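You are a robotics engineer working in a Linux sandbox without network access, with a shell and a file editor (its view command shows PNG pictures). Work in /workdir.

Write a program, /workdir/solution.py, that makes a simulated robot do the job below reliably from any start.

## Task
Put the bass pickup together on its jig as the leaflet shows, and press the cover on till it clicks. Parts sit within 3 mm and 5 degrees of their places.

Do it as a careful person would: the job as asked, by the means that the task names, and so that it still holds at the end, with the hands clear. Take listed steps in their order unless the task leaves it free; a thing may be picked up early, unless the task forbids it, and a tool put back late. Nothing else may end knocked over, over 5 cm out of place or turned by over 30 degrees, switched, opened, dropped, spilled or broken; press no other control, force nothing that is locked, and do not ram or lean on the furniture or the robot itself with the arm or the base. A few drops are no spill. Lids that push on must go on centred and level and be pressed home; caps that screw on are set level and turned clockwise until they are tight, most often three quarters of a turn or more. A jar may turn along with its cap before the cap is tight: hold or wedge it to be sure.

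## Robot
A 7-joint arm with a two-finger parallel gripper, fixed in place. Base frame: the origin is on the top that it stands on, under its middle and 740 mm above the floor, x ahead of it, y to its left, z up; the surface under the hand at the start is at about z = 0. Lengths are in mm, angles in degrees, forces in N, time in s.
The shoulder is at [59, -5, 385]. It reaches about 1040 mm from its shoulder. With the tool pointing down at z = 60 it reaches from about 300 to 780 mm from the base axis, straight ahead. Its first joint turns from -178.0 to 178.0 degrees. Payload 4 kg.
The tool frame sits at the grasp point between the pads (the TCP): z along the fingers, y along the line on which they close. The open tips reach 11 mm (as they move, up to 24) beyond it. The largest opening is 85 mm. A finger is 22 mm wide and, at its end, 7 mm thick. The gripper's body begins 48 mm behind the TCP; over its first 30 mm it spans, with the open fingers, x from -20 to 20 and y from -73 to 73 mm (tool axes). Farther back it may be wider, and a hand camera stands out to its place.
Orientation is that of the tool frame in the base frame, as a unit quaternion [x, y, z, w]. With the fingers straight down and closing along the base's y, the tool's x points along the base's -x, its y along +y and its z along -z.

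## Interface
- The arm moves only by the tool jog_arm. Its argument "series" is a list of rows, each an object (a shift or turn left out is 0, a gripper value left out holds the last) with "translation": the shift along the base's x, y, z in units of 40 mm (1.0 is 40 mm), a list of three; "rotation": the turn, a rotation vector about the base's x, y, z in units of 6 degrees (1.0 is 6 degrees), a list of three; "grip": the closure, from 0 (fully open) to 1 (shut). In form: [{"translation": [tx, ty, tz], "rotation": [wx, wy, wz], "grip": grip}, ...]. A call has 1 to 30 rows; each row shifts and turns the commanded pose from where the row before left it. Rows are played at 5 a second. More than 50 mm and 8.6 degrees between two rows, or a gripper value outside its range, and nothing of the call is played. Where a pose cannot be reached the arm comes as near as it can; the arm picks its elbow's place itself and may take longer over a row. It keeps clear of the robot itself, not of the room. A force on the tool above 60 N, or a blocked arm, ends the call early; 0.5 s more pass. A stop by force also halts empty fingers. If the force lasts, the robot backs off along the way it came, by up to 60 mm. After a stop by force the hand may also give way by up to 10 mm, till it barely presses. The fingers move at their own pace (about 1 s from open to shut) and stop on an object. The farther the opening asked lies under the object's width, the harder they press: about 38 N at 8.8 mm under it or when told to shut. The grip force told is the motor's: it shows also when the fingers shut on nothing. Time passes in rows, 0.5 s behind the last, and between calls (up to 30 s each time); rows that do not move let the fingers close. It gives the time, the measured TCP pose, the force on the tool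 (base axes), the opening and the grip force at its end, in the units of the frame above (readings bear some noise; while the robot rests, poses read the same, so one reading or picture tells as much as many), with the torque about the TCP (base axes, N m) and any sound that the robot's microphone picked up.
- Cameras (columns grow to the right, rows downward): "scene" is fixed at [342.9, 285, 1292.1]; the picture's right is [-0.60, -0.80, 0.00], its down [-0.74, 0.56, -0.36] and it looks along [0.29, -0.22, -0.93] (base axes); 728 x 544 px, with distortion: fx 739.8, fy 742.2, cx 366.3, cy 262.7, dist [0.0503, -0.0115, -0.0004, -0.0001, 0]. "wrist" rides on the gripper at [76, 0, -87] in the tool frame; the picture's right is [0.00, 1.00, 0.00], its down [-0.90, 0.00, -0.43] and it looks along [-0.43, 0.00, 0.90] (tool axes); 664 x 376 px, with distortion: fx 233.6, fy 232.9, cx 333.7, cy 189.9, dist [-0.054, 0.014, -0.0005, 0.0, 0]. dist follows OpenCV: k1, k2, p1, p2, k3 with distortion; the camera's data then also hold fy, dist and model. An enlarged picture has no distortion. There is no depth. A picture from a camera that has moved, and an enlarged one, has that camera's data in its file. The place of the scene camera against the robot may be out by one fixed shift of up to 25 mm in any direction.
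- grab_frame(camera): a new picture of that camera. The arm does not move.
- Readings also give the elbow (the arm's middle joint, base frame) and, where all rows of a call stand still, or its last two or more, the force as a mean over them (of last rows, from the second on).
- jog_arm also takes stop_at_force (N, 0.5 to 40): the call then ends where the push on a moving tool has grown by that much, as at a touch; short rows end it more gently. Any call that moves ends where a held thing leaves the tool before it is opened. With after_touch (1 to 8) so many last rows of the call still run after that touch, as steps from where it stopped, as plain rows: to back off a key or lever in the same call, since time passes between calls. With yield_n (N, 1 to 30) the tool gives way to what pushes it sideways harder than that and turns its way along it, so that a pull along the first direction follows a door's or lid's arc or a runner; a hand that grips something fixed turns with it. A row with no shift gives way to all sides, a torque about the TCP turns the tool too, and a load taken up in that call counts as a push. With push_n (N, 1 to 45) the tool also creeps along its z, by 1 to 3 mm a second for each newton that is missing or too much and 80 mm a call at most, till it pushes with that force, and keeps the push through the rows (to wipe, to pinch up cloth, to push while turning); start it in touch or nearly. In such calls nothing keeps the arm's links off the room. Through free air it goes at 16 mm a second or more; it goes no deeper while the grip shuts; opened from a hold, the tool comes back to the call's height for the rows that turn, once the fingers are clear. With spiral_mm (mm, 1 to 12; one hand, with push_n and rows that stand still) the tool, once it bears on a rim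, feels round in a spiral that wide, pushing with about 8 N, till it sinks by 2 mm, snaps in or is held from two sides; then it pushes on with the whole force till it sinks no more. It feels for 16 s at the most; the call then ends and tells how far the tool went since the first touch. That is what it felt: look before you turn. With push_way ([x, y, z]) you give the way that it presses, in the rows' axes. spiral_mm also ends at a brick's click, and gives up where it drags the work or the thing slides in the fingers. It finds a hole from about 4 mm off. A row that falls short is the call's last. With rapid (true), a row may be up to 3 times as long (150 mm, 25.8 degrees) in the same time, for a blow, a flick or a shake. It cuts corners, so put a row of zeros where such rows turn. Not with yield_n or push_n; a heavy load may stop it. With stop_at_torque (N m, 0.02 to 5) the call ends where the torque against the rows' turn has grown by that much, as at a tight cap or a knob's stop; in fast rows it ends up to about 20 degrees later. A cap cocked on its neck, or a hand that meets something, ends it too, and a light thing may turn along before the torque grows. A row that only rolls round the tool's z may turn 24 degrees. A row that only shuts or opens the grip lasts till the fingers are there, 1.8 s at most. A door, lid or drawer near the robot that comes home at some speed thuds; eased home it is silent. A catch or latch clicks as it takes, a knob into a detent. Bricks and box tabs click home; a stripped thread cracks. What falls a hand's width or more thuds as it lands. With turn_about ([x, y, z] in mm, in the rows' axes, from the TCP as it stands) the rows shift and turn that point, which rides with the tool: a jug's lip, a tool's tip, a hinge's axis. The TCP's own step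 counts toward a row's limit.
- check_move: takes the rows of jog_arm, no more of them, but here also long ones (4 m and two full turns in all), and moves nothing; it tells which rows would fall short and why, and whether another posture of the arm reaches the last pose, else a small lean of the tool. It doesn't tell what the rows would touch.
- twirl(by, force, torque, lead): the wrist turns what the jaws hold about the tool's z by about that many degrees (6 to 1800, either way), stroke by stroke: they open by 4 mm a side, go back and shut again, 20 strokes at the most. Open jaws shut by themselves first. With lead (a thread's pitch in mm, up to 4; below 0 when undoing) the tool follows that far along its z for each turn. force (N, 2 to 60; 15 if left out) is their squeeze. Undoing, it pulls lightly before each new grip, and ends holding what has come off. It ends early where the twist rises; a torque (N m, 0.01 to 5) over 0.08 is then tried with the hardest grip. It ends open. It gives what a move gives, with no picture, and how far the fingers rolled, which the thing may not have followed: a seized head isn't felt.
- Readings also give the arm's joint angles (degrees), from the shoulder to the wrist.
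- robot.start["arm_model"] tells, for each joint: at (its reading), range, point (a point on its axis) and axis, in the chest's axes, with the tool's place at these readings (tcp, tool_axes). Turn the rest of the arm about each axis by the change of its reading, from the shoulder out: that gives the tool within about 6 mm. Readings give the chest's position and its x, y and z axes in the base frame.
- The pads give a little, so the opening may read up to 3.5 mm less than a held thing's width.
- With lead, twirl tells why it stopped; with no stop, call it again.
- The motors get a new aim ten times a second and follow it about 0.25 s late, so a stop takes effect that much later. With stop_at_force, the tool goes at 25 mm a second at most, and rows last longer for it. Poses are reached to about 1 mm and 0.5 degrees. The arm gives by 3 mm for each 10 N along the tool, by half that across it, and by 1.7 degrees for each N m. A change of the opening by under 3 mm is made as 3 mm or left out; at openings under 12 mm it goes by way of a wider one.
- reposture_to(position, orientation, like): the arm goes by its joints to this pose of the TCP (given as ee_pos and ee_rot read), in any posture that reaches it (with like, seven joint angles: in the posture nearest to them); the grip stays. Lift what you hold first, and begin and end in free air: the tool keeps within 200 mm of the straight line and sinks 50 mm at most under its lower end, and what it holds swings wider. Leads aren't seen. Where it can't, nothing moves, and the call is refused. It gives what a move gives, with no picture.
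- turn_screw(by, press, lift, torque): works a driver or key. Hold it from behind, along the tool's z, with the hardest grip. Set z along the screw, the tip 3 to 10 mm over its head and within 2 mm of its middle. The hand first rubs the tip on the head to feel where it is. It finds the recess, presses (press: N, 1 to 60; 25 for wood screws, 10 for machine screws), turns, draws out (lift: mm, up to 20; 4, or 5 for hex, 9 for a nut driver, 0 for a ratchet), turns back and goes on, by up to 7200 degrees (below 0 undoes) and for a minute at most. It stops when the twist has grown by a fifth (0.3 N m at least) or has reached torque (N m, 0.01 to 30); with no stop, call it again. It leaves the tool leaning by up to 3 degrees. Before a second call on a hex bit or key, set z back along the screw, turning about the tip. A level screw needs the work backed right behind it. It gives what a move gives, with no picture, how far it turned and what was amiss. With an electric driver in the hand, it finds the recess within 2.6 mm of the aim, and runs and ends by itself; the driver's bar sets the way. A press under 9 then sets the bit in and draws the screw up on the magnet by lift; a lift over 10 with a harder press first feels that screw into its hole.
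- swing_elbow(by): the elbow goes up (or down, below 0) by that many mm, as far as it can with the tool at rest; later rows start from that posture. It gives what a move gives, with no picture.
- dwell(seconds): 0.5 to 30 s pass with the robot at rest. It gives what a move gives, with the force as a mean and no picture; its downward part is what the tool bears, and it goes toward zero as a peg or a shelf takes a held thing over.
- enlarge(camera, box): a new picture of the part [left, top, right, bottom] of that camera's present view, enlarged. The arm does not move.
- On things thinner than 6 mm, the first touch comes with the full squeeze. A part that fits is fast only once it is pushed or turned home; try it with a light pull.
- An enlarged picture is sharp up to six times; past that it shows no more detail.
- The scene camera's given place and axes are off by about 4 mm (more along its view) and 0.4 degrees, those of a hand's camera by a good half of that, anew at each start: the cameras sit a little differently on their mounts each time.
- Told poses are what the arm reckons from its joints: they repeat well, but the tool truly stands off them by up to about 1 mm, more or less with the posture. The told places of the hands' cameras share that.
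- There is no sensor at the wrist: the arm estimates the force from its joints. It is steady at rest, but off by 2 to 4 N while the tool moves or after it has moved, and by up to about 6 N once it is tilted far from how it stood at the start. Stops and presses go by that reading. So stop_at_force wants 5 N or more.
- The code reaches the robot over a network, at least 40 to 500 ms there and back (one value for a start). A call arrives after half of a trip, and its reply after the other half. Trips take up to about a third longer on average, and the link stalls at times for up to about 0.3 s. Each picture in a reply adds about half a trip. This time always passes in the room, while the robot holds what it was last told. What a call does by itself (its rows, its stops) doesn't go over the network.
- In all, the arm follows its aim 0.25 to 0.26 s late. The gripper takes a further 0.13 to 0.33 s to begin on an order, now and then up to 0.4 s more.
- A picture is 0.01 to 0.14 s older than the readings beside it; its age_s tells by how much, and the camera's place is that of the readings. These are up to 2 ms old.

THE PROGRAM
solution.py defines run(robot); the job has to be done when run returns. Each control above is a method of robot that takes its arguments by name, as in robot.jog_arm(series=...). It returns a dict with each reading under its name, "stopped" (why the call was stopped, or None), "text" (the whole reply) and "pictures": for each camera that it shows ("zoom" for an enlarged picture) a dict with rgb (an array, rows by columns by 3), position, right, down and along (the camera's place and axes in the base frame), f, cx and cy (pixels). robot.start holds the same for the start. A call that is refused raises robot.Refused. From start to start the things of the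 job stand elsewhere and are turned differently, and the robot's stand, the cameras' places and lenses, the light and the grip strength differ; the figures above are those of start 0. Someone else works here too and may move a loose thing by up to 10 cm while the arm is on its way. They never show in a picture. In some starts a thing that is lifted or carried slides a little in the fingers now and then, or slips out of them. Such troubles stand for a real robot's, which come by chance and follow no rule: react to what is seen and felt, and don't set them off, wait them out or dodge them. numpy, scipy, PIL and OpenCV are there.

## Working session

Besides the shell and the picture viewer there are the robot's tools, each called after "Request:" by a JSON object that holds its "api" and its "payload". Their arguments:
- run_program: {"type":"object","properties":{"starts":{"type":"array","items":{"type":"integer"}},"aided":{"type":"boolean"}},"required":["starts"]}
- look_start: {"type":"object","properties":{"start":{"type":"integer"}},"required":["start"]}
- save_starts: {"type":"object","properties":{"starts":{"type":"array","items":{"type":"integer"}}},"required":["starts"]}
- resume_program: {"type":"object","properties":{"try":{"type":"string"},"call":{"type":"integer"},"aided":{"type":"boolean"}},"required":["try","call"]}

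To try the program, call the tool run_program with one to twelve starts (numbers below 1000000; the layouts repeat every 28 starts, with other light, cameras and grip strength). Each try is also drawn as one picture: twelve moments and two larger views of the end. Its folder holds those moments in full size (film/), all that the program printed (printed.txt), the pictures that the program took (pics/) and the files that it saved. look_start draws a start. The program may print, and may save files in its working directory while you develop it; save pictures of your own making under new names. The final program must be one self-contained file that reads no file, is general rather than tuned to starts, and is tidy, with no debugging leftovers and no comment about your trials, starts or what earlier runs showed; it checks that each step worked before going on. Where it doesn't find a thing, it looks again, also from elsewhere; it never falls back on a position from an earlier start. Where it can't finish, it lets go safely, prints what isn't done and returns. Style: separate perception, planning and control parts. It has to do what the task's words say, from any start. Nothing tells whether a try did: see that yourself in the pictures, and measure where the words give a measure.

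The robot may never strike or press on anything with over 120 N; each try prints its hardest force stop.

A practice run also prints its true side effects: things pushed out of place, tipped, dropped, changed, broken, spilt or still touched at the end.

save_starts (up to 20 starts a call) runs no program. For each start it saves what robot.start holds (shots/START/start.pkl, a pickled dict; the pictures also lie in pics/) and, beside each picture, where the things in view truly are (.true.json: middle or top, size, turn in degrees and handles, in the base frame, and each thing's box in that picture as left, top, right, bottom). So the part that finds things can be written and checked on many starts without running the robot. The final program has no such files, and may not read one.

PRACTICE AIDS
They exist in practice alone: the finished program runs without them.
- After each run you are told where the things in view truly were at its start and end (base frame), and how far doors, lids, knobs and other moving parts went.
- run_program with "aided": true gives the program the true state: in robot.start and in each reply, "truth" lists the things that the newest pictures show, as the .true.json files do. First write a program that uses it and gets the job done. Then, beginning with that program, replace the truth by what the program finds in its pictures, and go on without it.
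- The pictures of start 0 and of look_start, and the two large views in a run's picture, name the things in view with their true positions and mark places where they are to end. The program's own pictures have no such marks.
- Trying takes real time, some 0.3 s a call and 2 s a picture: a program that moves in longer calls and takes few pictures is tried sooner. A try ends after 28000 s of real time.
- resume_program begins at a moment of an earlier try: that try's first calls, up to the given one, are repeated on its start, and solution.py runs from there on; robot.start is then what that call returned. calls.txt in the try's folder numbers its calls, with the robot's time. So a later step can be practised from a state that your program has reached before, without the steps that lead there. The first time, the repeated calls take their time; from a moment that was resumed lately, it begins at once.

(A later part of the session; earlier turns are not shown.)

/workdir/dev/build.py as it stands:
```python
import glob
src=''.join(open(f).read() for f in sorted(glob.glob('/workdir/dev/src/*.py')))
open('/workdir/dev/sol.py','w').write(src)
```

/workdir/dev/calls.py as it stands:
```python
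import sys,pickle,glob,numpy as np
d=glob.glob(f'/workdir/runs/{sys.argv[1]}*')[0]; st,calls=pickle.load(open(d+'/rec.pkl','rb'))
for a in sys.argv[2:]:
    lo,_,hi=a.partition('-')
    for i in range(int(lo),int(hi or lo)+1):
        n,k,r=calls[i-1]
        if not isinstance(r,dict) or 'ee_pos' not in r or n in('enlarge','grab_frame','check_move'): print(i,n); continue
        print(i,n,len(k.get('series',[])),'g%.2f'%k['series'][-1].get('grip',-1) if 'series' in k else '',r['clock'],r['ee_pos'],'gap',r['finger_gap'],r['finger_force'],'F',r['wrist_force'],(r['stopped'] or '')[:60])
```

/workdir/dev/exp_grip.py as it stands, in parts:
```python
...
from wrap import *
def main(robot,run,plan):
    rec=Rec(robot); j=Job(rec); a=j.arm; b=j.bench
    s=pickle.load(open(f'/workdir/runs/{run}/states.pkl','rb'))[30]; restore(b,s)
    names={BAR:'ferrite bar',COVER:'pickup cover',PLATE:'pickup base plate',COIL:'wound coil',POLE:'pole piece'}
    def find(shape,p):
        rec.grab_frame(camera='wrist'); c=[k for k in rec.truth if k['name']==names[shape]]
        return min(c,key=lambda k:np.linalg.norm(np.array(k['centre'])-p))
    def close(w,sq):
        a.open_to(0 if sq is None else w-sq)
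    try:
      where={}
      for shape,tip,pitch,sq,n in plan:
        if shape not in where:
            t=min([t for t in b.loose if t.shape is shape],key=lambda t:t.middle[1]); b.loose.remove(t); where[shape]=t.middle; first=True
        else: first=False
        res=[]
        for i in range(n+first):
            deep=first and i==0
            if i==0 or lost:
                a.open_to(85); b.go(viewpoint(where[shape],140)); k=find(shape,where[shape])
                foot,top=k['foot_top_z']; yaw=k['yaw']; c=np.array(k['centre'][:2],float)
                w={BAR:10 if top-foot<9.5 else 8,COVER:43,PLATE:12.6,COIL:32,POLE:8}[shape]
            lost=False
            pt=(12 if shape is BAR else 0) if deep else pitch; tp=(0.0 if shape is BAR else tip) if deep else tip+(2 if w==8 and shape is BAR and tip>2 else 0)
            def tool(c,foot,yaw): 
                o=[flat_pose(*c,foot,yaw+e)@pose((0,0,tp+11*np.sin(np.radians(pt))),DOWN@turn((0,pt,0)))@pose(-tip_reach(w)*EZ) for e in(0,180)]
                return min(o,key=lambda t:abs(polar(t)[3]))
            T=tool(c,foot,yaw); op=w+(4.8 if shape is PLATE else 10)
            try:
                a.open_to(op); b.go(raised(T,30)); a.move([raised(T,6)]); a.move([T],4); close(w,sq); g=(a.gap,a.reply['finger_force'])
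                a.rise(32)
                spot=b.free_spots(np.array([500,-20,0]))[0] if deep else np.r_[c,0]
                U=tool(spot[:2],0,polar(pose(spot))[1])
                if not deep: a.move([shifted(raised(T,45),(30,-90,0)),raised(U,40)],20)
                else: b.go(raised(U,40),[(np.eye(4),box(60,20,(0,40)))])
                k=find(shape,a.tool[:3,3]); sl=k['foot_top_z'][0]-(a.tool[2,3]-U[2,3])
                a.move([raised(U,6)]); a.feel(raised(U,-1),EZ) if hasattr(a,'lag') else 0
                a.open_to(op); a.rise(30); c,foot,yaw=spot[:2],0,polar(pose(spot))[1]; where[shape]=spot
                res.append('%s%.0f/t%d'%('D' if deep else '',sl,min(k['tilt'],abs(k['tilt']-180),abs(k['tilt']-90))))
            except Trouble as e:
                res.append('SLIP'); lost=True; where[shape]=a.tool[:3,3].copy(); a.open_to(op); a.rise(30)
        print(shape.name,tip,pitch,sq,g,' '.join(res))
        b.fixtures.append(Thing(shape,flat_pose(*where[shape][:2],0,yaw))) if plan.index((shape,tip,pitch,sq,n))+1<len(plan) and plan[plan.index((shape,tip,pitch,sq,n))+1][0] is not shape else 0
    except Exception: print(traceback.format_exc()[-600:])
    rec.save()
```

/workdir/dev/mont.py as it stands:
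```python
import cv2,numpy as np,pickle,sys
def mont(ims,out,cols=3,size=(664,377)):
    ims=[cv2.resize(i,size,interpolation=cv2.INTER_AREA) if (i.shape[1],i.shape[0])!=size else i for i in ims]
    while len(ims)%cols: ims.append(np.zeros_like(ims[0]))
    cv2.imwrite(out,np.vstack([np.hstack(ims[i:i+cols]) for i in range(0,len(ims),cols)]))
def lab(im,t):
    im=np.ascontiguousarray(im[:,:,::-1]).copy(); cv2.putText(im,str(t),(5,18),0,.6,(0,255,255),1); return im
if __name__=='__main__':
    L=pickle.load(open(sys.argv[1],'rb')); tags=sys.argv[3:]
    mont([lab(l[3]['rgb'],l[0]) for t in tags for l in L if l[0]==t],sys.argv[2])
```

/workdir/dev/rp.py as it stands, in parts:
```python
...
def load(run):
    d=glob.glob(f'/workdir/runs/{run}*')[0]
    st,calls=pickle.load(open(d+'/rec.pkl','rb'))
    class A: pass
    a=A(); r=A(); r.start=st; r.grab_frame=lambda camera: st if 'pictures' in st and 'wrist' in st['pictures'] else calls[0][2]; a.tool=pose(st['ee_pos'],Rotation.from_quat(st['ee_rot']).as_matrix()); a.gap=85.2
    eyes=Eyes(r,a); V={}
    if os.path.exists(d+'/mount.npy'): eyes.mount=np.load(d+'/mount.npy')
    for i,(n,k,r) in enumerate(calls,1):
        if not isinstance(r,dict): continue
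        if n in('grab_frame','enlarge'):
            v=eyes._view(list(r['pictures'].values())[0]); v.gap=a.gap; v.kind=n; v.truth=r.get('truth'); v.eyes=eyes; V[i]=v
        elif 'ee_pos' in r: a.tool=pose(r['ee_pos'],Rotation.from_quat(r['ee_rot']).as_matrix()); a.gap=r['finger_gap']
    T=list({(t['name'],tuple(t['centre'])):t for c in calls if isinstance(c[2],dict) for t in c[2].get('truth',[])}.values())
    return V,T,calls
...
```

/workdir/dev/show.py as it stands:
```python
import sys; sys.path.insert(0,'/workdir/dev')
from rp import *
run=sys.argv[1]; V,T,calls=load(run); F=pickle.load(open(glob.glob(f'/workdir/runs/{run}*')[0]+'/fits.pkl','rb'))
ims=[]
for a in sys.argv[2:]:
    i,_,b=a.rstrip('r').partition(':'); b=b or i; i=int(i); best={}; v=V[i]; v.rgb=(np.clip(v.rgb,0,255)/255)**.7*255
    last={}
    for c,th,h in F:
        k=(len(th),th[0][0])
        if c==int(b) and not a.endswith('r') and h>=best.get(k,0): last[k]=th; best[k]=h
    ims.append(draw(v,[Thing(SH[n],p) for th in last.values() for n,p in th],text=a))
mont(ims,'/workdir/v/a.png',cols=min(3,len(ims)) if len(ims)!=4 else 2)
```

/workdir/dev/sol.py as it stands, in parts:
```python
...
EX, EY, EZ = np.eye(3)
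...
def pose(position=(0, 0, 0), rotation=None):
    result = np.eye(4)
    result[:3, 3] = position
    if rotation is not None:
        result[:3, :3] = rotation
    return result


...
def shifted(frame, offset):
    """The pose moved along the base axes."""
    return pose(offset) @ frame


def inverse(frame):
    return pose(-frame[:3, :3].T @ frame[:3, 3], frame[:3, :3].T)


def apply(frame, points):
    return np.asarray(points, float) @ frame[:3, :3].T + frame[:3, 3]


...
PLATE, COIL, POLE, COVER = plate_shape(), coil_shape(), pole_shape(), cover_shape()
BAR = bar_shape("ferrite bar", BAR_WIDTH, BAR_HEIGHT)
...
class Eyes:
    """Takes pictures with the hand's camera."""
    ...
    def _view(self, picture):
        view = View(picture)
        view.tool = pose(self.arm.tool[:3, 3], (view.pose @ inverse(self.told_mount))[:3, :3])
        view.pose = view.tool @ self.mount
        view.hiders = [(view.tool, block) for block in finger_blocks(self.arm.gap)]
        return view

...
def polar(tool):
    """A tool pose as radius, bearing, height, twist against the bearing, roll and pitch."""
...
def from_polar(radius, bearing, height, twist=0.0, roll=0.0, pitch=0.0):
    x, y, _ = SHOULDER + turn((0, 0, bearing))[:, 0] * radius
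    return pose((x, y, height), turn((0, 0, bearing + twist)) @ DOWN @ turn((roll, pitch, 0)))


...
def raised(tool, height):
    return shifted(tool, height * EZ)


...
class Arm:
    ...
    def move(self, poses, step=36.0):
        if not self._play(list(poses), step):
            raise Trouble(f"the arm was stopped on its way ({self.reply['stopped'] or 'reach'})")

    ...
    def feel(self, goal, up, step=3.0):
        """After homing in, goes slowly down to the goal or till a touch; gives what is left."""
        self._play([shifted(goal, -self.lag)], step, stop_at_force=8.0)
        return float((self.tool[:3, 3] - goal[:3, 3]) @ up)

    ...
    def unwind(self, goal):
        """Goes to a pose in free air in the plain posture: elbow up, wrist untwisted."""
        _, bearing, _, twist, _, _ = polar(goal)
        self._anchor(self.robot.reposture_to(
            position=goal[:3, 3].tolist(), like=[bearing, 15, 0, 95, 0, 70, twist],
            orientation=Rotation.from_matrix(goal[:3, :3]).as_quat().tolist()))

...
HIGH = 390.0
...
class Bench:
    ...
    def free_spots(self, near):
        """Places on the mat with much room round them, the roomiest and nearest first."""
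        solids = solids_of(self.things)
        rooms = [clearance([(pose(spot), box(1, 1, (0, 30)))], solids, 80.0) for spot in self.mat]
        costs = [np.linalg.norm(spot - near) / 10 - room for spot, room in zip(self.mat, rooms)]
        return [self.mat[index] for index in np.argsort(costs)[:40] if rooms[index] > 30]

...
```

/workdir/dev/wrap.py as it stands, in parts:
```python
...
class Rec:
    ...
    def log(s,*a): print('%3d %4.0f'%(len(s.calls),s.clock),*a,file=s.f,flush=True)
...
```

```bash
cd /workdir && grep "left the tool" runs/019_start0/log.txt | cut -c1-130; python3 - <<'E'
import pickle,numpy as np
st,calls=pickle.load(open('/workdir/runs/019_start0/rec.pkl','rb'))
for i,(n,k,r) in enumerate(calls,1):
    if n=='grab_frame' and i>150:
        b=[t for t in r['truth'] if t['name']=='ferrite bar' and t['centre'][0]<790]
        print(i,calls[i-2][2]['ee_pos'],calls[i-2][2]['finger_gap'],[(t['centre'],t['foot_top_z'],t['tilt']) for t in b],[t['centre'] for t in r['truth'] if t['name']=='leaflet'])
E
```

```text
184  297 EVENT jog_arm stopped in row 8: the held thing left the tool; th | [482.2, -237.8, 72.7] 
214  336 EVENT jog_arm stopped in row 4: the held thing left the tool; th | [503.4, -248.9, 64.3] 
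309  457 EVENT jog_arm stopped in row 6: the held thing left the tool; th | [532.3, -303.2, 76.1] 
374  549 EVENT jog_arm stopped in row 5: the held thing left the tool; th | [535.0, -374.8, 76.5] 
438  642 EVENT jog_arm stopped in row 2: the held thing left the tool; th | [528.8, -337.4, 48.1] 
453  666 EVENT jog_arm stopped in row 4: the held thing left the tool; th | [527.7, -339.7, 59.7] 
469  691 EVENT jog_arm stopped in row 6: the held thing left the tool; th | [556.5, -411.6, 72.4] 
500  739 EVENT jog_arm stopped in row 7: the held thing left the tool; th | [579.3, -470.3, 74.7] 
155 [464.8, -185.7, 71.9] 9.9 [([469.0, -188.0, 44.0], [40.0, 48.0], 0)] [[674.0, -342.0, 133.0]]
170 [465.1, -185.2, 69.5] 9.9 [([470.0, -188.0, 44.0], [39.0, 49.0], 2)] [[674.0, -343.0, 133.0]]
191 [495.5, -244.7, 139.9] 84.7 [([507.0, -251.0, 5.0], [0.0, 10.0], 90)] [[674.0, -343.0, 133.0]]
201 [503.2, -249.9, 72.9] 8.0 [([507.0, -252.0, 46.0], [40.0, 51.0], 90)] [[690.0, -380.0, 133.0]]
221 [515.8, -256.2, 140.7] 84.4 [([512.0, -226.0, 4.0], [0.0, 8.0], 0)] [[690.0, -380.0, 133.0]]
231 [507.6, -224.6, 71.2] 9.9 [([511.0, -227.0, 45.0], [41.0, 49.0], 0)] [[690.0, -380.0, 133.0]]
240 [524.1, -233.2, 140.8] 84.7 [([511.0, -226.0, 4.0], [0.0, 8.0], 0)] [[690.0, -380.0, 133.0]]
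250 [506.9, -225.0, 70.8] 9.9 [([511.0, -227.0, 45.0], [40.0, 49.0], 1)] [[690.0, -380.0, 133.0]]
265 [506.8, -224.2, 70.9] 9.9 [([511.0, -226.0, 44.0], [40.0, 48.0], 1)] [[690.0, -380.0, 133.0]]
280 [506.3, -224.3, 70.9] 9.9 [([511.0, -227.0, 44.0], [40.0, 48.0], 1)] [[690.0, -380.0, 133.0]]
295 [506.1, -224.3, 71.5] 9.9 [([511.0, -227.0, 45.0], [41.0, 49.0], 1)] [[690.0, -380.0, 133.0]]
316 [545.3, -311.2, 139.5] 85.1 [([509.0, -289.0, 5.0], [0.0, 10.0], 90)] [[690.0, -380.0, 133.0]]
326 [505.5, -287.0, 72.7] 8.0 [([509.0, -289.0, 45.0], [40.0, 51.0], 89)] [[703.0, -408.0, 133.0]]
335 [521.6, -297.0, 140.0] 85.1 [([509.0, -289.0, 5.0], [0.0, 10.0], 90)] [[703.0, -408.0, 133.0]]
345 [505.7, -287.1, 70.8] 8.0 [([509.0, -289.0, 45.0], [40.0, 50.0], 89)] [[704.0, -408.0, 133.0]]
360 [505.7, -286.5, 71.6] 8.0 [([509.0, -288.0, 46.0], [41.0, 51.0], 91)] [[704.0, -409.0, 133.0]]
381 [547.1, -384.5, 139.7] 85.1 [([529.0, -338.0, 4.0], [0.0, 8.0], 0)] [[704.0, -409.0, 133.0]]
391 [525.2, -335.5, 69.1] 9.9 [([529.0, -338.0, 45.0], [41.0, 49.0], 0)] [[722.0, -441.0, 133.0]]
406 [525.9, -335.6, 69.3] 9.9 [([530.0, -338.0, 44.0], [40.0, 48.0], 1)] [[723.0, -442.0, 133.0]]
421 [525.5, -336.0, 70.0] 9.9 [([529.0, -339.0, 44.0], [40.0, 48.0], 1)] [[723.0, -442.0, 133.0]]
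430 [541.3, -346.7, 141.0] 84.7 [([529.0, -338.0, 4.0], [0.0, 8.0], 0)] [[723.0, -442.0, 133.0]]
445 [541.2, -346.5, 139.7] 85.1 [([528.0, -340.0, 4.0], [0.0, 8.0], 0)] [[723.0, -442.0, 133.0]]
460 [539.9, -348.3, 140.1] 84.7 [([532.0, -338.0, 4.0], [0.0, 8.0], 0)] [[723.0, -442.0, 133.0]]
476 [568.3, -421.0, 140.6] 84.7 [([551.0, -404.0, 4.0], [0.0, 8.0], 0)] [[723.0, -442.0, 133.0]]
486 [550.7, -403.9, 69.6] 9.9 [([551.0, -404.0, 45.0], [40.0, 50.0], 3)] [[767.0, -480.0, 133.0]]
507 [590.9, -480.8, 139.5] 85.1 [([593.0, -422.0, 4.0], [0.0, 8.0], 180)] [[776.0, -488.0, 133.0]]
```

```bash
cd /workdir && python3 - <<'E'
s=open('dev/exp_grip.py').read()
s=s.replace("spot=b.free_spots(np.array([500,-20,0]))[0] if deep else np.r_[c,0]","spot=home")
s=s.replace("      where={}\n","      where={}; home=np.array(HOME,float)\n").replace("def main(robot,run,plan):","def main(robot,run,plan,HOME):")
s=s.replace("a.move([shifted(raised(T,45),(30,-90,0)),raised(U,40)],20)","a.move([shifted(raised(U,45),(-15,25,0)),shifted(raised(U,45),(15,-25,0)),shifted(raised(U,45),(-15,25,0)),raised(U,40)],20)")
open('dev/exp_grip.py','w').write(s)
E
cat > solution.py <<'E'
import sys; sys.path.insert(0,'/workdir/dev')
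import exp_grip, os
from sol import *
def run(robot):
    st=os.getcwd().split('_')[-1]
    if st=='start0': exp_grip.main(robot,'018_'+st,[(BAR,4.1,0,None,10),(BAR,2.0,0,None,14),(BAR,0.8,0,None,14),(BAR,3.0,0,None,12)],(480,-100,0))
    else: exp_grip.main(robot,'018_'+st,[(BAR,4.1,0,None,10),(BAR,5.3,0,None,10),(BAR,6.3,0,None,6)],(480,-70,0))
E
```

```text
(no output)
```

Request:
{"api": "resume_program", "payload": {"try": "018_start0", "call": 30, "aided": true}}

```text
start 0: the program ran to its end; ended at 1043 s after 782 calls; force stops 0; side effects: none; picture: runs/020_start0/film.png
truly, at the start (base frame, mm): pickup base plate middle [704.0, 116.0, 12.0], turned 52.0 degrees; ferrite bar middle [808.0, 67.0, 18.0], turned 179.0 degrees; ferrite bar middle [808.0, 107.0, 18.0], turned 179.0 degrees; pole piece middle [439.0, -30.0, 13.0], turned 9.0 degrees; pole piece middle [615.0, 53.0, 13.0], turned -152.0 degrees; pole piece middle [541.0, -165.0, 13.0], turned 51.0 degrees; pole piece middle [680.0, -141.0, 13.0], turned 152.0 degrees; wound coil middle [569.0, 40.0, 7.0], turned 77.0 degrees; pickup cover middle [385.0, -136.0, 12.0], turned 32.0 degrees; leaflet middle [670.0, -332.0, 133.0], turned -174.0 degrees
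truly, at the end (base frame, mm): pickup base plate middle [704.0, 116.0, 12.0], turned 52.0 degrees; ferrite bar middle [480.0, -100.0, 4.0], turned 166.0 degrees; ferrite bar middle [808.0, 107.0, 18.0], turned 179.0 degrees; pole piece middle [439.0, -30.0, 13.0], turned 9.0 degrees; pole piece middle [615.0, 53.0, 13.0], turned -152.0 degrees; pole piece middle [541.0, -165.0, 13.0], turned 51.0 degrees; pole piece middle [680.0, -141.0, 13.0], turned 152.0 degrees; wound coil middle [569.0, 40.0, 7.0], turned 77.0 degrees; pickup cover middle [382.0, -223.0, 12.0], turned 14.0 degrees; drilled block middle [465.0, 75.0, 7.0], turned 180.0 degrees; leaflet middle [670.0, -332.0, 133.0], turned -174.0 degrees; parts rest middle [808.0, 52.0, 8.0], turned 179.0 degrees; black pickup middle [105.0, -175.0, 13.0], turned -178.0 degrees
ferrite bar 4.1 0 None (9.9, 37.7) D-0/t0 0/t1 1/t0 -0/t1 -0/t0 -0/t0 -0/t0 SLIP -0/t0 -1/t1 -0/t1
ferrite bar 2.0 0 None (9.9, 38.0) -0/t0 -1/t1 SLIP -0/t0 0/t0 -0/t1 -1/t0 -1/t0 -1/t1 -1/t1 -1/t1 -1/t1 0/t1 SLIP
ferrite bar 0.8 0 None (9.9, 37.9) 0/t0 -0/t0 -0/t0 -0/t0 -0/t1 -2/t0 -1/t0 -2/t0 1/t0 1/t0 -0/t0 -0/t0 1/t0 0/t0
ferrite bar 3.0 0 None (9.9, 37.3) -0/t0 SLIP 1/t1 -0/t0 0/t1 -1/t1 -2/t1 -1/t1 -2/t0 SLIP -0/t1 -0/t0
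```

Request:
{"api": "resume_program", "payload": {"try": "018_start2", "call": 30, "aided": true}}

```text
start 2: the program ran to its end; ended at 668 s after 415 calls; force stops 0; side effects: none; picture: runs/021_start2/film.png
truly, at the start (base frame, mm): pickup base plate middle [688.0, 2.0, 9.0], turned 128.0 degrees; ferrite bar middle [835.0, 26.0, 18.0], turned -174.0 degrees; ferrite bar middle [831.0, 66.0, 18.0], turned -174.0 degrees; pole piece middle [393.0, 28.0, 13.0], turned -28.0 degrees; pole piece middle [556.0, 66.0, 13.0], turned -69.0 degrees; pole piece middle [509.0, -192.0, 13.0], turned -126.0 degrees; pole piece middle [421.0, -208.0, 13.0], turned 153.0 degrees; wound coil middle [584.0, -36.0, 7.0], turned 167.0 degrees; pickup cover middle [383.0, -119.0, 12.0], turned 170.0 degrees; leaflet middle [684.0, -345.0, 133.0], turned -174.0 degrees; drilled block middle [482.0, 58.0, 7.0], turned 173.0 degrees
truly, at the end (base frame, mm): pickup base plate middle [688.0, 2.0, 9.0], turned 128.0 degrees; ferrite bar middle [490.0, -67.0, 4.0], turned 171.0 degrees; ferrite bar middle [831.0, 66.0, 18.0], turned -174.0 degrees; pole piece middle [393.0, 28.0, 13.0], turned -28.0 degrees; pole piece middle [556.0, 66.0, 13.0], turned -69.0 degrees; pole piece middle [509.0, -192.0, 13.0], turned -126.0 degrees; pole piece middle [421.0, -208.0, 13.0], turned 153.0 degrees; wound coil middle [584.0, -36.0, 7.0], turned 167.0 degrees; pickup cover middle [383.0, -119.0, 12.0], turned 170.0 degrees; drilled block middle [482.0, 58.0, 7.0], turned 173.0 degrees; leaflet middle [684.0, -345.0, 133.0], turned -174.0 degrees; parts rest middle [837.0, 11.0, 8.0], turned -174.0 degrees; black pickup middle [105.0, -225.0,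 13.0], turned -178.0 degrees
ferrite bar 4.1 0 None (9.9, 31.5) D-0/t0 -0/t0 -1/t0 -1/t0 -1/t0 -1/t0 -41/t0 1/t1 -1/t0 -1/t0 -0/t1
ferrite bar 5.3 0 None (9.9, 31.9) SLIP SLIP -40/t0 0/t0 -42/t0 -39/t0 SLIP SLIP -42/t0 2/t0
ferrite bar 6.3 0 None (0.0, 22.0) SLIP SLIP SLIP SLIP SLIP SLIP
```

```bash
cd /workdir && python3 - <<'E'
import pickle,numpy as np,re
for run in('020_start0','021_start2'):
    st,calls=pickle.load(open(f'/workdir/runs/{run}/rec.pkl','rb'))
    out=[]
    for i,(n,k,r) in enumerate(calls,1):
        if n=='jog_arm' and len(k['series'])==1 and k['series'][0]['grip']==1: z0=r['ee_pos'][2]; t0=r['clock']; g0=r['finger_gap']
        if n=='jog_arm' and r['stopped'] and 'left' in r['stopped']: out.append('[SLIP tip%.1f dt%.1f dz%.0f]'%(z0-24.5,r['clock']-t0,r['ee_pos'][2]-z0))
        if n=='grab_frame' and i>3 and calls[i-2][2]['finger_gap']<12:
            p=calls[i-2][2]['ee_pos']; b=min([t for t in r['truth'] if t['name']=='ferrite bar'],key=lambda t:np.linalg.norm(np.array(t['centre'])-p))
            out.append('%.1f:%.1f'%(z0-24.5,(np.mean(b['foot_top_z'])+b['centre'][2])/2-(4 if g0>9 else 5)-(p[2]-z0)))
    print(run,' '.join(out))
E
```

```text
020_start0 14.9:13.1 3.8:0.1 3.6:0.1 3.8:-0.2 4.0:-0.2 4.3:-0.1 4.5:0.0 [SLIP tip4.9 dt3.1 dz46] 4.3:0.1 4.2:-0.4 4.4:0.3 2.3:0.0 2.6:-0.3 [SLIP tip3.1 dt3.3 dz45] 1.7:-0.4 1.7:-0.1 1.8:-0.3 2.9:0.4 2.7:0.2 2.3:-0.2 2.2:-0.4 2.7:-0.1 2.9:0.3 1.7:0.1 [SLIP tip1.7 dt1.5 dz32] 0.8:0.2 1.4:0.6 1.5:0.3 1.5:0.5 1.8:0.8 1.9:-0.4 1.6:-0.4 2.4:-0.1 -0.3:-0.2 0.3:0.3 0.7:-0.2 0.2:-0.6 0.4:0.3 0.5:-0.2 3.0:-0.3 [SLIP tip3.9 dt2.9 dz45] 4.8:0.7 5.4:-0.0 5.3:0.5 6.2:0.4 6.1:-0.4 6.0:-0.1 5.9:-1.3 [SLIP tip7.2 dt1.0 dz20] 3.5:0.5 3.4:0.4
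021_start2 15.8:13.9 4.0:-0.3 4.5:-0.4 5.4:0.5 5.0:0.1 5.2:0.2 7.3:-39.2 3.9:0.4 4.0:-0.6 4.2:-0.7 4.8:0.4 [SLIP tip7.2 dt1.2 dz21] [SLIP tip7.2 dt1.2 dz20] [SLIP tip7.4 dt0.0 dz0] 7.4:-38.4 5.0:-0.1 [SLIP tip7.5 dt0.0 dz0] 7.5:-40.5 7.3:-38.1 [SLIP tip7.3 dt1.3 dz19] [SLIP tip7.1 dt1.1 dz23] [SLIP tip7.2 dt0.0 dz0] 7.2:-40.7 4.2:0.5 [SLIP tip7.3 dt1.1 dz20] [SLIP tip7.2 dt1.1 dz21] [SLIP tip7.0 dt1.1 dz21] [SLIP tip7.4 dt1.1 dz21] [SLIP tip7.1 dt1.0 dz21] [SLIP tip7.2 dt1.1 dz19]
```

```bash
cd /workdir && python3 - <<'E'
import pickle,numpy as np,re
for run in('021_start2','019_start0'):
    st,calls=pickle.load(open(f'/workdir/runs/{run}/rec.pkl','rb'))
    out=[]
    for i,(n,k,r) in enumerate(calls,1):
        if n=='jog_arm' and len(k['series'])==1 and k['series'][0]['grip']>.9 and len(calls[i-2][1].get('series',[]))>1:
            a=calls[i-2][2]; b=calls[i][2]
            out.append('%d:%.1f>%.1f g%.0f%s'%(i,a['ee_pos'][2]-24.5,b['ee_pos'][2]-24.5,b['finger_gap'],'S' if any(isinstance(c[2],dict) and 'left' in (c[2].get('stopped') or '') for c in calls[i-1:i+4]) else ''))
    print(run,' '.join(out))
E
```

```text
021_start2 11:15.9>15.8 g10 27:3.9>4.0 g10 42:4.5>4.5 g10 57:5.4>5.4 g10 72:5.0>5.0 g10 87:5.2>5.2 g10 102:5.7>7.3 g0 117:3.8>3.9 g10 132:4.0>4.0 g10 147:4.1>4.2 g10 162:4.9>4.8 g10 181:5.9>7.2 g0S 196:5.2>7.2 g0S 211:5.4>7.4 g0S 226:5.0>5.0 g10 241:5.5>7.5 g0S 256:7.5>7.3 g0 271:7.5>7.3 g0S 286:5.5>7.1 g0S 301:5.3>7.2 g0S 316:4.0>4.2 g10 335:5.9>7.3 g0S 350:6.3>7.2 g0S 365:6.1>7.0 g0S 380:6.5>7.4 g0S 395:5.9>7.1 g0S 410:6.2>7.2 g0S
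019_start0 11:15.1>15.3 g10 27:0.6>0.4 g10 42:0.9>1.0 g10 57:1.0>1.0 g10 72:1.5>1.4 g10 87:1.7>1.8 g10 102:1.9>1.8 g10 117:2.2>2.3 g10 132:2.0>2.2 g10 151:7.0>7.1 g10 166:4.1>4.2 g10 181:4.8>4.8 g10S 197:7.4>7.7 g8 212:7.9>7.8 g8S 227:5.7>5.7 g10 246:5.4>5.6 g10 261:6.1>6.4 g10 276:6.0>6.1 g10 291:6.4>6.4 g10 306:6.7>6.9 g10S 322:7.3>7.5 g8 341:6.2>6.4 g8 356:5.9>6.0 g8 371:6.6>6.8 g8S 387:3.7>3.9 g10 402:4.5>4.8 g10 417:4.8>5.0 g10 436:4.2>7.2 g0S 451:3.7>3.6 g10S 466:4.4>4.5 g10S 482:4.0>4.2 g10 497:4.2>4.4 g10S 513:3.8>4.0 g10
```

```bash
cd /workdir && cat > dev/t4.py <<'E'
import sys; sys.path.insert(0,'/workdir/dev')
from rp import *
for run in sys.argv[1:]:
    V,T,calls=load(run); F=pickle.load(open(glob.glob(f'/workdir/runs/{run}*')[0]+'/fits.pkl','rb'))
    L=[l.split() for l in open(glob.glob(f'/workdir/runs/{run}*')[0]+'/log.txt')]
    last=None
    for l in L:
        if len(l)<4: continue
        if l[2]=='look_at_hold': last=int(l[0]); lh=l[3]
        if l[2]=='feel' and last:
            fs=[f for f in F if f[0]==last]; bar=[f for f in fs if f[1][0][0]=='ferrite bar']; pl=[f for f in fs if f[1][0][0]=='base plate']
            if bar and pl:
                b=bar[0]; 
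                if max(f[2] for f in bar)>b[2]+.12: last=None; continue
                r=calls[int(l[0])-1][2]; tool=pose(r['ee_pos'],Rotation.from_quat(r['ee_rot']).as_matrix())
                P=inverse(pl[-1][1][0][1])@tool@inverse(V[last].tool)@b[1][0][1]; e=apply(P,[(-28,0,0),(28,0,0)]); s=np.sign(P[1,3])
                print(run[4:],l[0],'left',l[3],'x %.1f'%P[0,3],'out',(s*e[:,1]-11.9).round(2),'z',(e[:,2]-2).round(1),'roll %.1f'%np.degrees(P[2,1]),'heldy %.2f'%(inverse(V[last].tool)@b[1][0][1])[1,3],'m%.2f %.2f'%(b[2],pl[-1][2]))
            last=None
E
python3 dev/t4.py 018_start2 018_start0 018_start5 018_start6
```

```text
bash:  4377 Killed                     python3 dev/t4.py 018_start2 018_start0 018_start5 018_start6
```

```bash
cd /workdir && python3 - <<'E'
s=open('dev/rp.py').read()
a=s.index("    eyes=Eyes(r,a); V={}"); b=s.index("    T=list(")
s=s[:a]+'''    eyes=Eyes(r,a); meta={}
    if os.path.exists(d+'/mount.npy'): eyes.mount=np.load(d+'/mount.npy')
    for i,(n,k,r) in enumerate(calls,1):
        if not isinstance(r,dict): continue
        if n in('grab_frame','enlarge'): meta[i]=(a.tool,a.gap)
        elif 'ee_pos' in r: a.tool=pose(r['ee_pos'],Rotation.from_quat(r['ee_rot']).as_matrix()); a.gap=r['finger_gap']
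    class Lazy:
        def __contains__(s,i): return i in meta
        def __iter__(s): return iter(meta)
        def __getitem__(s,i):
            n,k,r=calls[i-1]; a.tool,a.gap=meta[i]; v=eyes._view(list(r['pictures'].values())[0]); v.gap=a.gap; v.kind=n; v.truth=r.get('truth'); v.eyes=eyes; return v
    V=Lazy()
'''+s[b:]
open('dev/rp.py','w').write(s)
E
free -g | head -2; du -sh runs; df -h /workdir | tail -1; for r in 018_start2 018_start0 018_start5 018_start6; do python3 dev/t4.py $r; done
```

```text
               total        used        free      shared  buff/cache   available
Mem:               3           0           3           0           0           3
2.4G	runs
/dev/vda        252G  3.8G   78G   5% /
start2 91 left 5.1 x 0.4 out [-0.18 -0.03] z [3.5 3.7] roll -0.0 heldy 0.43 m0.99 0.93
start2 99 left 5.1 x 0.8 out [-0.14 -0.3 ] z [3.5 3.6] roll 0.3 heldy 0.56 m0.97 0.93
start2 113 left 5.1 x 1.1 out [0.21 0.25] z [3.4 3.8] roll 0.1 heldy 0.57 m0.99 0.97
start2 211 left 9.7 x -2.0 out [0.99 1.1 ] z [8.4 8. ] roll -0.3 heldy 0.00 m0.85 0.93
start2 281 left 4.7 x 0.2 out [-0.2   0.08] z [3.2 3.3] roll 0.4 heldy 0.21 m0.86 0.92
start2 289 left 4.6 x 0.5 out [0.09 0.16] z [3.4 3.1] roll 0.0 heldy 0.19 m0.93 0.97
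start2 300 left 2.5 x 0.9 out [0.25 0.1 ] z [1.  1.3] roll -0.0 heldy 0.19 m0.90 0.96
start2 425 left 5.6 x 0.7 out [ 0.01 -0.59] z [4.  4.2] roll -0.4 heldy -0.05 m0.98 0.91
start2 439 left 1.5 x 0.2 out [-0.49 -0.47] z [0.1 0.2] roll -0.0 heldy -0.09 m0.99 0.95
start0 404 left 0.9 x -0.1 out [0.39 0.24] z [-0.3 -0.3] roll -0.1 heldy -0.13 m0.92 0.90
start0 498 left 1.0 x 0.1 out [0.07 0.12] z [-0.5 -0.5] roll -0.1 heldy 0.07 m0.95 0.97
start5 123 left 1.3 x -0.2 out [ 0.45 -0.08] z [-0.  -0.1] roll -0.0 heldy -0.04 m0.84 0.80
start5 185 left 5.2 x -0.0 out [ 0.28 -0.01] z [8.7 8.4] roll -0.3 heldy -0.26 m0.90 0.91
start5 360 left 4.3 x 0.3 out [ 0.31 -0.15] z [9.3 9.2] roll -0.1 heldy 0.31 m0.97 0.98
start5 701 left 1.6 x -1.0 out [ 0.06 -0.15] z [ 0.3 -0.2] roll 0.1 heldy -0.12 m0.90 0.86
start5 764 left 1.9 x -0.1 out [ 0.11 -0.32] z [0.7 0.6] roll 0.0 heldy 0.44 m0.72 0.93
start5 959 left 2.3 x -0.5 out [0.63 0.47] z [0.8 0.8] roll 0.4 heldy 0.13 m0.93 0.83
start6 163 left 1.2 x 0.0 out [0.01 0.01] z [-0.3 -0.2] roll 0.3 heldy 0.30 m0.93 0.94
start6 227 left 8.7 x 0.4 out [0.82 0.66] z [ 9.9 10. ] roll -0.3 heldy 0.14 m0.92 0.95
start6 384 left 4.7 x 0.6 out [-0.36 -0.38] z [3.6 3.5] roll -0.1 heldy 0.13 m0.95 0.96
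start6 392 left 0.7 x 0.3 out [ 0.08 -0.1 ] z [-0.4 -0.5] roll -0.1 heldy 0.24 m0.91 0.91
start6 469 left 8.4 x 0.5 out [-0.06  0.05] z [7.5 7.4] roll 0.1 heldy 0.41 m0.83 0.84
start6 480 left 8.6 x 0.6 out [ 0.15 -0.13] z [7.8 7.6] roll 0.0 heldy 0.58 m0.89 0.86
start6 544 left 8.3 x 0.3 out [0.15 0.3 ] z [7.3 7.3] roll 0.0 heldy 0.18 m0.87 0.95
start6 754 left 1.0 x -0.0 out [0.5  0.29] z [-0.  -0.1] roll 0.2 heldy 0.45 m0.89 0.93
start6 830 left 5.5 x 0.3 out [-0.03 -0.09] z [4.2 3.7] roll 0.3 heldy -0.14 m0.95 0.87
start6 841 left 1.6 x 0.5 out [ 0.07 -0.  ] z [0.1 0.1] roll -0.3 heldy -0.17 m0.90 0.90
```

```bash
cd /workdir && python3 dev/show.py 018_start2 214r 222r 251r 307:311 309:311 311 && python3 - <<'E'
import pickle,numpy as np
st,calls=pickle.load(open('/workdir/runs/018_start2/rec.pkl','rb'))
for i in (173,200,214,222,245,251,270,311):
    r=calls[i-1][2]; print(i,[(t['centre'],t['foot_top_z'],t['tilt']) for t in r.get('truth',[]) if t['name']=='ferrite bar'])
E
python3 dev/calls.py 018_start2 209-212 218-220 229-232
```

```text
173 [([650.0, -152.0, 27.0], [22.0, 32.0], 2), ([831.0, 66.0, 18.0], [14.0, 22.0], 0)]
200 [([650.0, -152.0, 27.0], [22.0, 32.0], 2), ([645.0, -152.0, 39.0], [35.0, 43.0], 1)]
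214 [([651.0, -152.0, 27.0], [22.0, 32.0], 2), ([647.0, -151.0, 39.0], [33.0, 44.0], 3)]
222 [([651.0, -152.0, 27.0], [22.0, 32.0], 2), ([647.0, -151.0, 42.0], [37.0, 47.0], 2)]
245 [([663.0, 70.0, 4.0], [0.0, 8.0], 0), ([655.0, 69.0, 12.0], [8.0, 16.0], 0)]
251 [([663.0, 70.0, 4.0], [0.0, 8.0], 0), ([655.0, 69.0, 12.0], [8.0, 16.0], 0)]
270 [([663.0, 70.0, 4.0], [0.0, 8.0], 0), ([645.0, -151.0, 39.0], [35.0, 43.0], 0)]
311 [([663.0, 70.0, 4.0], [0.0, 8.0], 0), ([646.0, -152.0, 27.0], [22.0, 32.0], 2)]
209 jog_arm 2 g1.00 328.1 [644.9, -152.7, 61.2] gap 9.9 31.6 F [0.8, -1.7, 2.5] 
210 jog_arm 2 g1.00 329.4 [645.2, -152.7, 61.1] gap 9.9 31.5 F [-1.3, -1.7, 7.1] 
211 jog_arm 5 g1.00 330.8 [644.3, -152.9, 60.9] gap 9.9 31.9 F [-1.0, -1.0, 2.2] stopped in row 3: the force on the tool changed by as much a
212 jog_arm 2 g1.00 332.0 [646.1, -152.5, 64.3] gap 9.9 31.5 F [1.3, -0.9, 0.0] 
218 jog_arm 2 g1.00 339.3 [642.6, -152.0, 64.1] gap 9.9 31.9 F [-0.5, 0.4, 4.9] 
219 jog_arm 5 g1.00 341.1 [642.7, -152.5, 60.7] gap 9.9 31.8 F [0.8, -1.2, 2.8] stopped in row 5: the force on the tool changed by as much a
220 jog_arm 2 g1.00 342.3 [643.2, -152.9, 67.7] gap 9.9 31.7 F [-1.1, -1.2, 0.2] 
229 jog_arm 2 g1.00 353.1 [635.5, -152.8, 54.4] gap 9.9 31.2 F [2.6, 6.8, 36.1] 
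230 jog_arm 2 g1.00 354.2 [635.4, -153.0, 54.3] gap 9.9 31.6 F [5.6, 6.4, 33.6] 
231 jog_arm 2 g1.00 355.4 [635.0, -152.7, 54.1] gap 9.9 32.0 F [4.8, 7.9, 38.3] 
232 jog_arm 2 g1.00 356.7 [632.6, -152.3, 52.2] gap 9.9 31.9 F [-2.3, -1.2, 0.2] stopped in row 2: the force on the tool passed its limit at 
```

View /workdir/v/a.png

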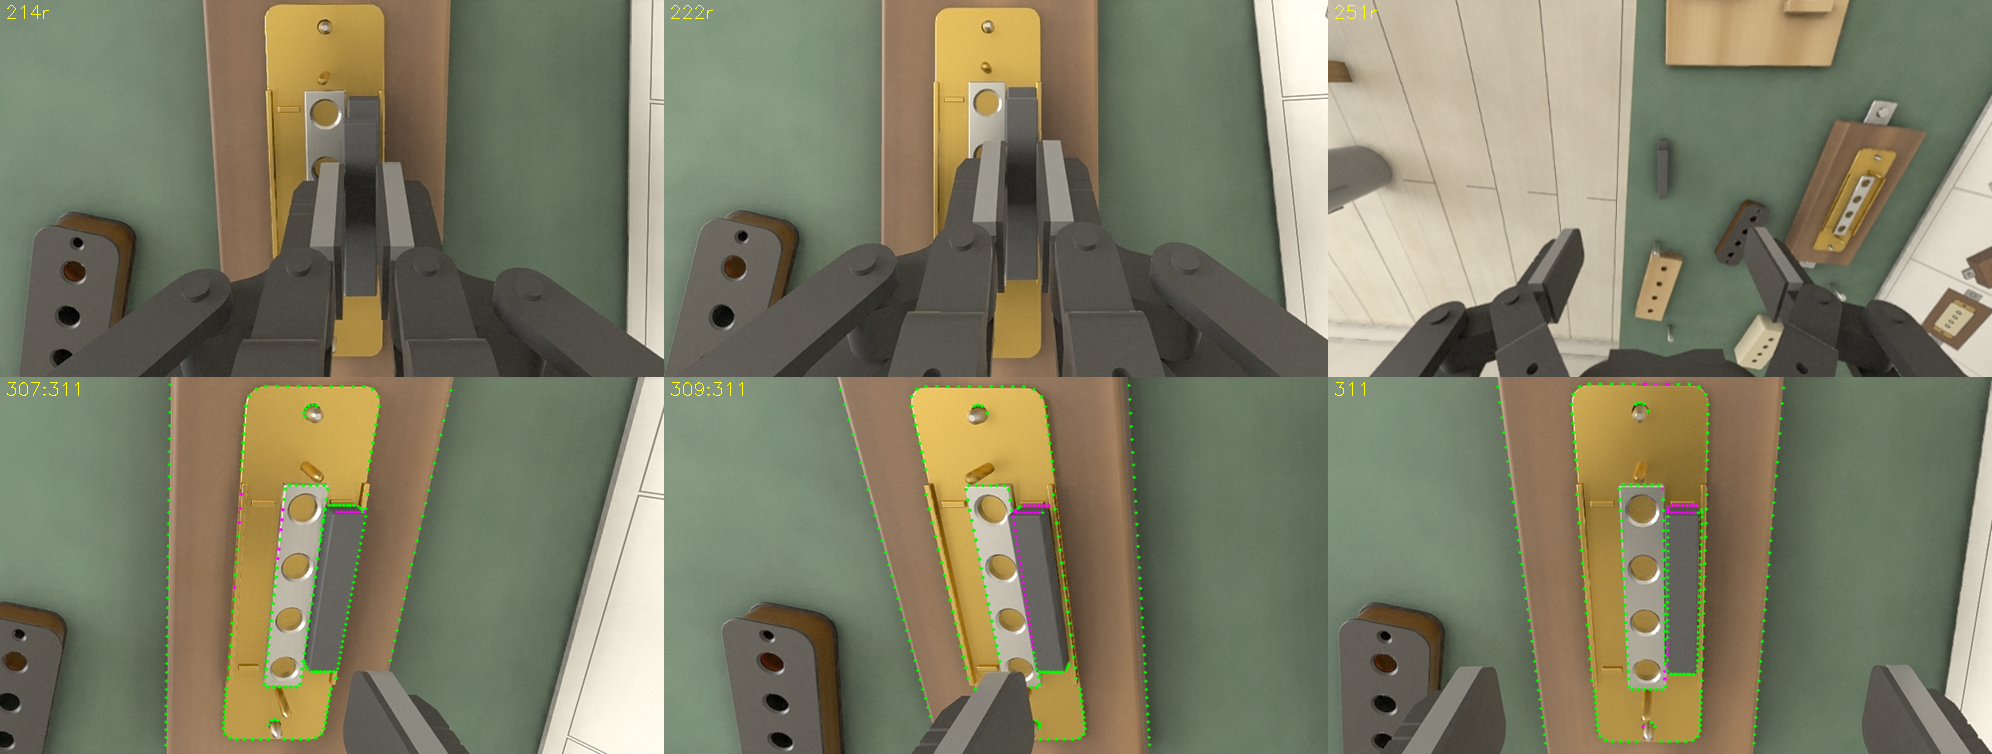

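```bash
cd /workdir && python3 - <<'E'
s=open('dev/exp_grip.py').read()
s=s.replace("    try:\n      where={}","    a.move([raised(a.aim,30)]); a.unwind(from_polar(450,polar(a.aim)[1],HIGH))\n    try:\n      where={}")
s=s.replace("sl=k['foot_top_z'][0]-(a.tool[2,3]-U[2,3])","sl=np.mean(k['foot_top_z'])-(foot+top)/2+(foot-ft)-(a.tool[2,3]-z0) if 0 else np.mean(k['foot_top_z'])-shape.size[2]/2-foot-(a.tool[2,3]-z0)")
s=s.replace("g=(a.gap,a.reply['finger_force'])","g=(a.gap,a.reply['finger_force']); z0=a.tool[2,3]")
s=s.replace("res.append('%s%.0f/t%d'","res.append('%s%.1f/%d'").replace("a.feel(raised(U,-1),EZ)","a.feel(raised(U,-1),EZ); a.aim=a.tool").replace(" if hasattr(a,'lag') else 0","")
s=s.replace("a.move([raised(U,6)]); a.feel","a.move([raised(U,12)]); a.feel")
s=s.replace("if i==0 or lost:","if i%5==0 or lost:")
open('dev/exp_grip.py','w').write(s)
E
cat > solution.py <<'E'
import sys; sys.path.insert(0,'/workdir/dev')
import exp_grip, os
from sol import *
def run(robot):
    st=os.getcwd().split('_')[-1]
    exp_grip.main(robot,'018_'+st,[(COVER,3.0,0,None,36)],(480,-100,0) if st=='start0' else (440,-90,0))
E
```

```text
(no output)
```

Request:
{"api": "run_program", "payload": {"starts": [0,6], "aided": true}}

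```text
start 0: the program ran to its end; ended at 778 s after 586 calls; force stops 0; side effects: none; picture: runs/022_start0/film.png
truly, at the start (base frame, mm): pickup base plate middle [704.0, 116.0, 12.0], turned 52.0 degrees; ferrite bar middle [808.0, 67.0, 18.0], turned 179.0 degrees; ferrite bar middle [808.0, 107.0, 18.0], turned 179.0 degrees; pole piece middle [439.0, -30.0, 13.0], turned 9.0 degrees; pole piece middle [615.0, 53.0, 13.0], turned -152.0 degrees; pole piece middle [541.0, -165.0, 13.0], turned 51.0 degrees; pole piece middle [680.0, -141.0, 13.0], turned 152.0 degrees; wound coil middle [569.0, 40.0, 7.0], turned 77.0 degrees; pickup cover middle [385.0, -136.0, 12.0], turned 32.0 degrees; leaflet middle [670.0, -332.0, 133.0], turned -174.0 degrees
truly, at the end (base frame, mm): pickup base plate middle [704.0, 116.0, 12.0], turned 52.0 degrees; ferrite bar middle [808.0, 67.0, 18.0], turned 179.0 degrees; ferrite bar middle [808.0, 107.0, 18.0], turned 179.0 degrees; pole piece middle [439.0, -30.0, 13.0], turned 9.0 degrees; pole piece middle [615.0, 53.0, 13.0], turned -152.0 degrees; pole piece middle [541.0, -165.0, 13.0], turned 51.0 degrees; pole piece middle [680.0, -141.0, 13.0], turned 152.0 degrees; wound coil middle [569.0, 40.0, 7.0], turned 77.0 degrees; pickup cover middle [480.0, -100.0, 12.0], turned -13.0 degrees; drilled block middle [465.0, 75.0, 7.0], turned 180.0 degrees; leaflet middle [670.0, -332.0, 133.0], turned -174.0 degrees; parts rest middle [808.0, 52.0, 8.0], turned 179.0 degrees; black pickup middle [105.0, -175.0, 13.0], turned -178.0 degrees
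cover 3.0 0 None (43.3, 37.5) D-0.0/0 0.2/0 0.4/0 0.3/0 0.2/0 -0.1/0 0.2/0 -0.2/0 -0.0/0 0.2/0 0.0/0 0.1/0 -7.8/0 0.2/0 -0.2/0 -0.0/0 -0.0/0 -0.4/0 0.0/0 -0.2/0 0.2/0 0.2/0 -0.2/0 0.1/0 0.2/0 0.4/0 SLIP SLIP 0.1/0 SLIP 0.5/0 -0.1/0 0.1/0 -0.5/0 SLIP 0.3/0 0.4/0

start 6: the program crashed; ended at 0 s after 1 calls; force stops 0; side effects: none; picture: runs/022_start6/film.png
truly, at the start (base frame, mm): pickup base plate middle [727.0, 35.0, 13.0], turned -27.0 degrees; ferrite bar middle [840.0, 31.0, 18.0], turned 179.0 degrees; ferrite bar middle [840.0, 71.0, 18.0], turned 179.0 degrees; pole piece middle [440.0, 133.0, 13.0], turned 135.0 degrees; pole piece middle [328.0, -73.0, 13.0], turned 177.0 degrees; pole piece middle [516.0, -10.0, 13.0], turned -22.0 degrees; pole piece middle [608.0, 132.0, 13.0], turned 100.0 degrees; wound coil middle [635.0, 27.0, 7.0], turned -110.0 degrees; pickup cover middle [425.0, -66.0, 12.0], turned -63.0 degrees; drilled block middle [465.0, 75.0, 7.0], turned 180.0 degrees; parts rest middle [839.0, 16.0, 8.0], turned 179.0 degrees; leaflet middle [699.0, -302.0, 133.0], turned -170.0 degrees
truly, at the end (base frame, mm): pickup base plate middle [727.0, 35.0, 13.0], turned -27.0 degrees; ferrite bar middle [840.0, 31.0, 18.0], turned 179.0 degrees; ferrite bar middle [840.0, 71.0, 18.0], turned 179.0 degrees; pole piece middle [440.0, 133.0, 13.0], turned 135.0 degrees; pole piece middle [328.0, -73.0, 13.0], turned 177.0 degrees; pole piece middle [516.0, -10.0, 13.0], turned -22.0 degrees; pole piece middle [608.0, 132.0, 13.0], turned 100.0 degrees; wound coil middle [635.0, 27.0, 7.0], turned -110.0 degrees; pickup cover middle [425.0, -66.0, 12.0], turned -63.0 degrees; drilled block middle [465.0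, 75.0, 7.0], turned 180.0 degrees; parts rest middle [839.0, 16.0, 8.0], turned 179.0 degrees; leaflet middle [699.0, -302.0, 133.0], turned -170.0 degrees
Traceback (most recent call last):
  File "solution.py", line 6, in run
    exp_grip.main(robot,'018_'+st,[(COVER,3.0,0,None,36)],(480,-100,0) if st=='start0' else (440,-90,0))
    ~~~~~~~~~~~~~^^^^^^^^^^^^^^^^^^^^^^^^^^^^^^^^^^^^^^^^^^^^^^^^^^^^^^^^^^^^^^^^^^^^^^^^^^^^^^^^^^^^^^^
  File "/workdir/dev/exp_grip.py", line 5, in main
    s=pickle.load(open(f'/workdir/runs/{run}/states.pkl','rb'))[30]; restore(b,s)
      ~~~~~~~~~~~~~~~~~~~~~~~~~~~~~~~~~~~~~~~~~~~~~~~~~~~~~~~~~^^^^
KeyError: 30
```

```bash
cd /workdir && python3 - <<'E'
import pickle,numpy as np,re
for run,nm in(('022_start0','pickup cover'),('020_start0','ferrite bar')):
    st,calls=pickle.load(open(f'/workdir/runs/{run}/rec.pkl','rb'))
    for i,(n,k,r) in enumerate(calls,1):
        if n=='jog_arm' and len(k['series'])==1 and k['series'][0]['grip']==1: p0=np.array(r['ee_pos']); t0=r['clock']
        if n=='jog_arm' and r['stopped'] and 'left' in r['stopped']:
            g=next(c[2] for c in calls[i:] if c[0]=='grab_frame'); b=min([t for t in g['truth'] if t['name']==nm],key=lambda t:np.linalg.norm(np.array(t['centre'])-r['ee_pos']))
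            print(i,r['stopped'][:17],'dt %.1f'%(r['clock']-t0),(r['ee_pos']-p0).round(),'gap',r['finger_gap'],'-> land',(np.array(b['centre'])-r['ee_pos']).round()[:2],b['tilt'],b['yaw'], [l for l in r['text'].split('\n') if 'heard' in l])
        if n=='grab_frame' and nm[0]=='p' and i>5 and calls[i-2][2]['finger_gap']<50:
            b=[t for t in r['truth'] if t['name']==nm][0]; p=calls[i-2][2]['ee_pos']
            if abs(np.mean(b['foot_top_z'])-12.25-(p[2]-p0[2]))>1: print('slide',i,b,p,p0,calls[i-2][2]['text'][:300])
E
```

```text
slide 205 {'name': 'pickup cover', 'centre': [480.0, -100.0, 45.0], 'size': [97.0, 43.0, 24.0], 'yaw': -14.0, 'tilt': 0, 'foot_top_z': [32.0, 57.0]} [479.5, -99.8, 63.6] [480.1 -99.8  23.6] clock: 276.3
ee_pos: [479.5, -99.8, 63.6]
ee_rot: [0.993, -0.118, 0.0, -0.002]
wrist_force: [-1.9, -1.7, 1.2]
wrist_torque: [0.37, 0.0, 0.02]
finger_gap: 42.9
finger_force: 37.4
joint angles: [-13.2, 48.3, 0.8, 109.8, -2.1, 22.0, 2.1]
elbow: [365.0, -77.1, 664.9]
joints allow a turn about the tool's
426 stopped in row 7: dt 3.4 [-4.  6. 45.] gap 12.2 -> land [9. 1.] 0 -20.0 []
442 stopped in row 9: dt 3.8 [-13.   8.  43.] gap 32.3 -> land [ 7. -6.] 0 -12.0 []
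473 stopped in row 8: dt 3.4 [-6. 10. 45.] gap 31.9 -> land [ 15. -26.] 0 -18.0 []
549 stopped in row 6: dt 3.1 [  7. -10.  45.] gap 32.3 -> land [ -1. -14.] 0 -21.0 []
120 stopped in row 6: dt 3.1 [ 11. -19.  46.] gap 0.0 -> land [-12.  18.] 0 167.0 []
215 stopped in row 7: dt 3.3 [ 1. -2. 45.] gap 0.0 -> land [  9. -14.] 0 167.0 []
380 stopped in row 4: dt 1.5 [ 0. -0. 32.] gap 0.0 -> land [ 2. -1.] 0 166.0 []
625 stopped in row 5: dt 2.9 [ 13. -24.  45.] gap 0.0 -> land [-17.  22.] 90 166.0 []
745 stopped in row 3: dt 1.0 [-2. -0. 20.] gap 0.0 -> land [4. 1.] 0 167.0 []
```

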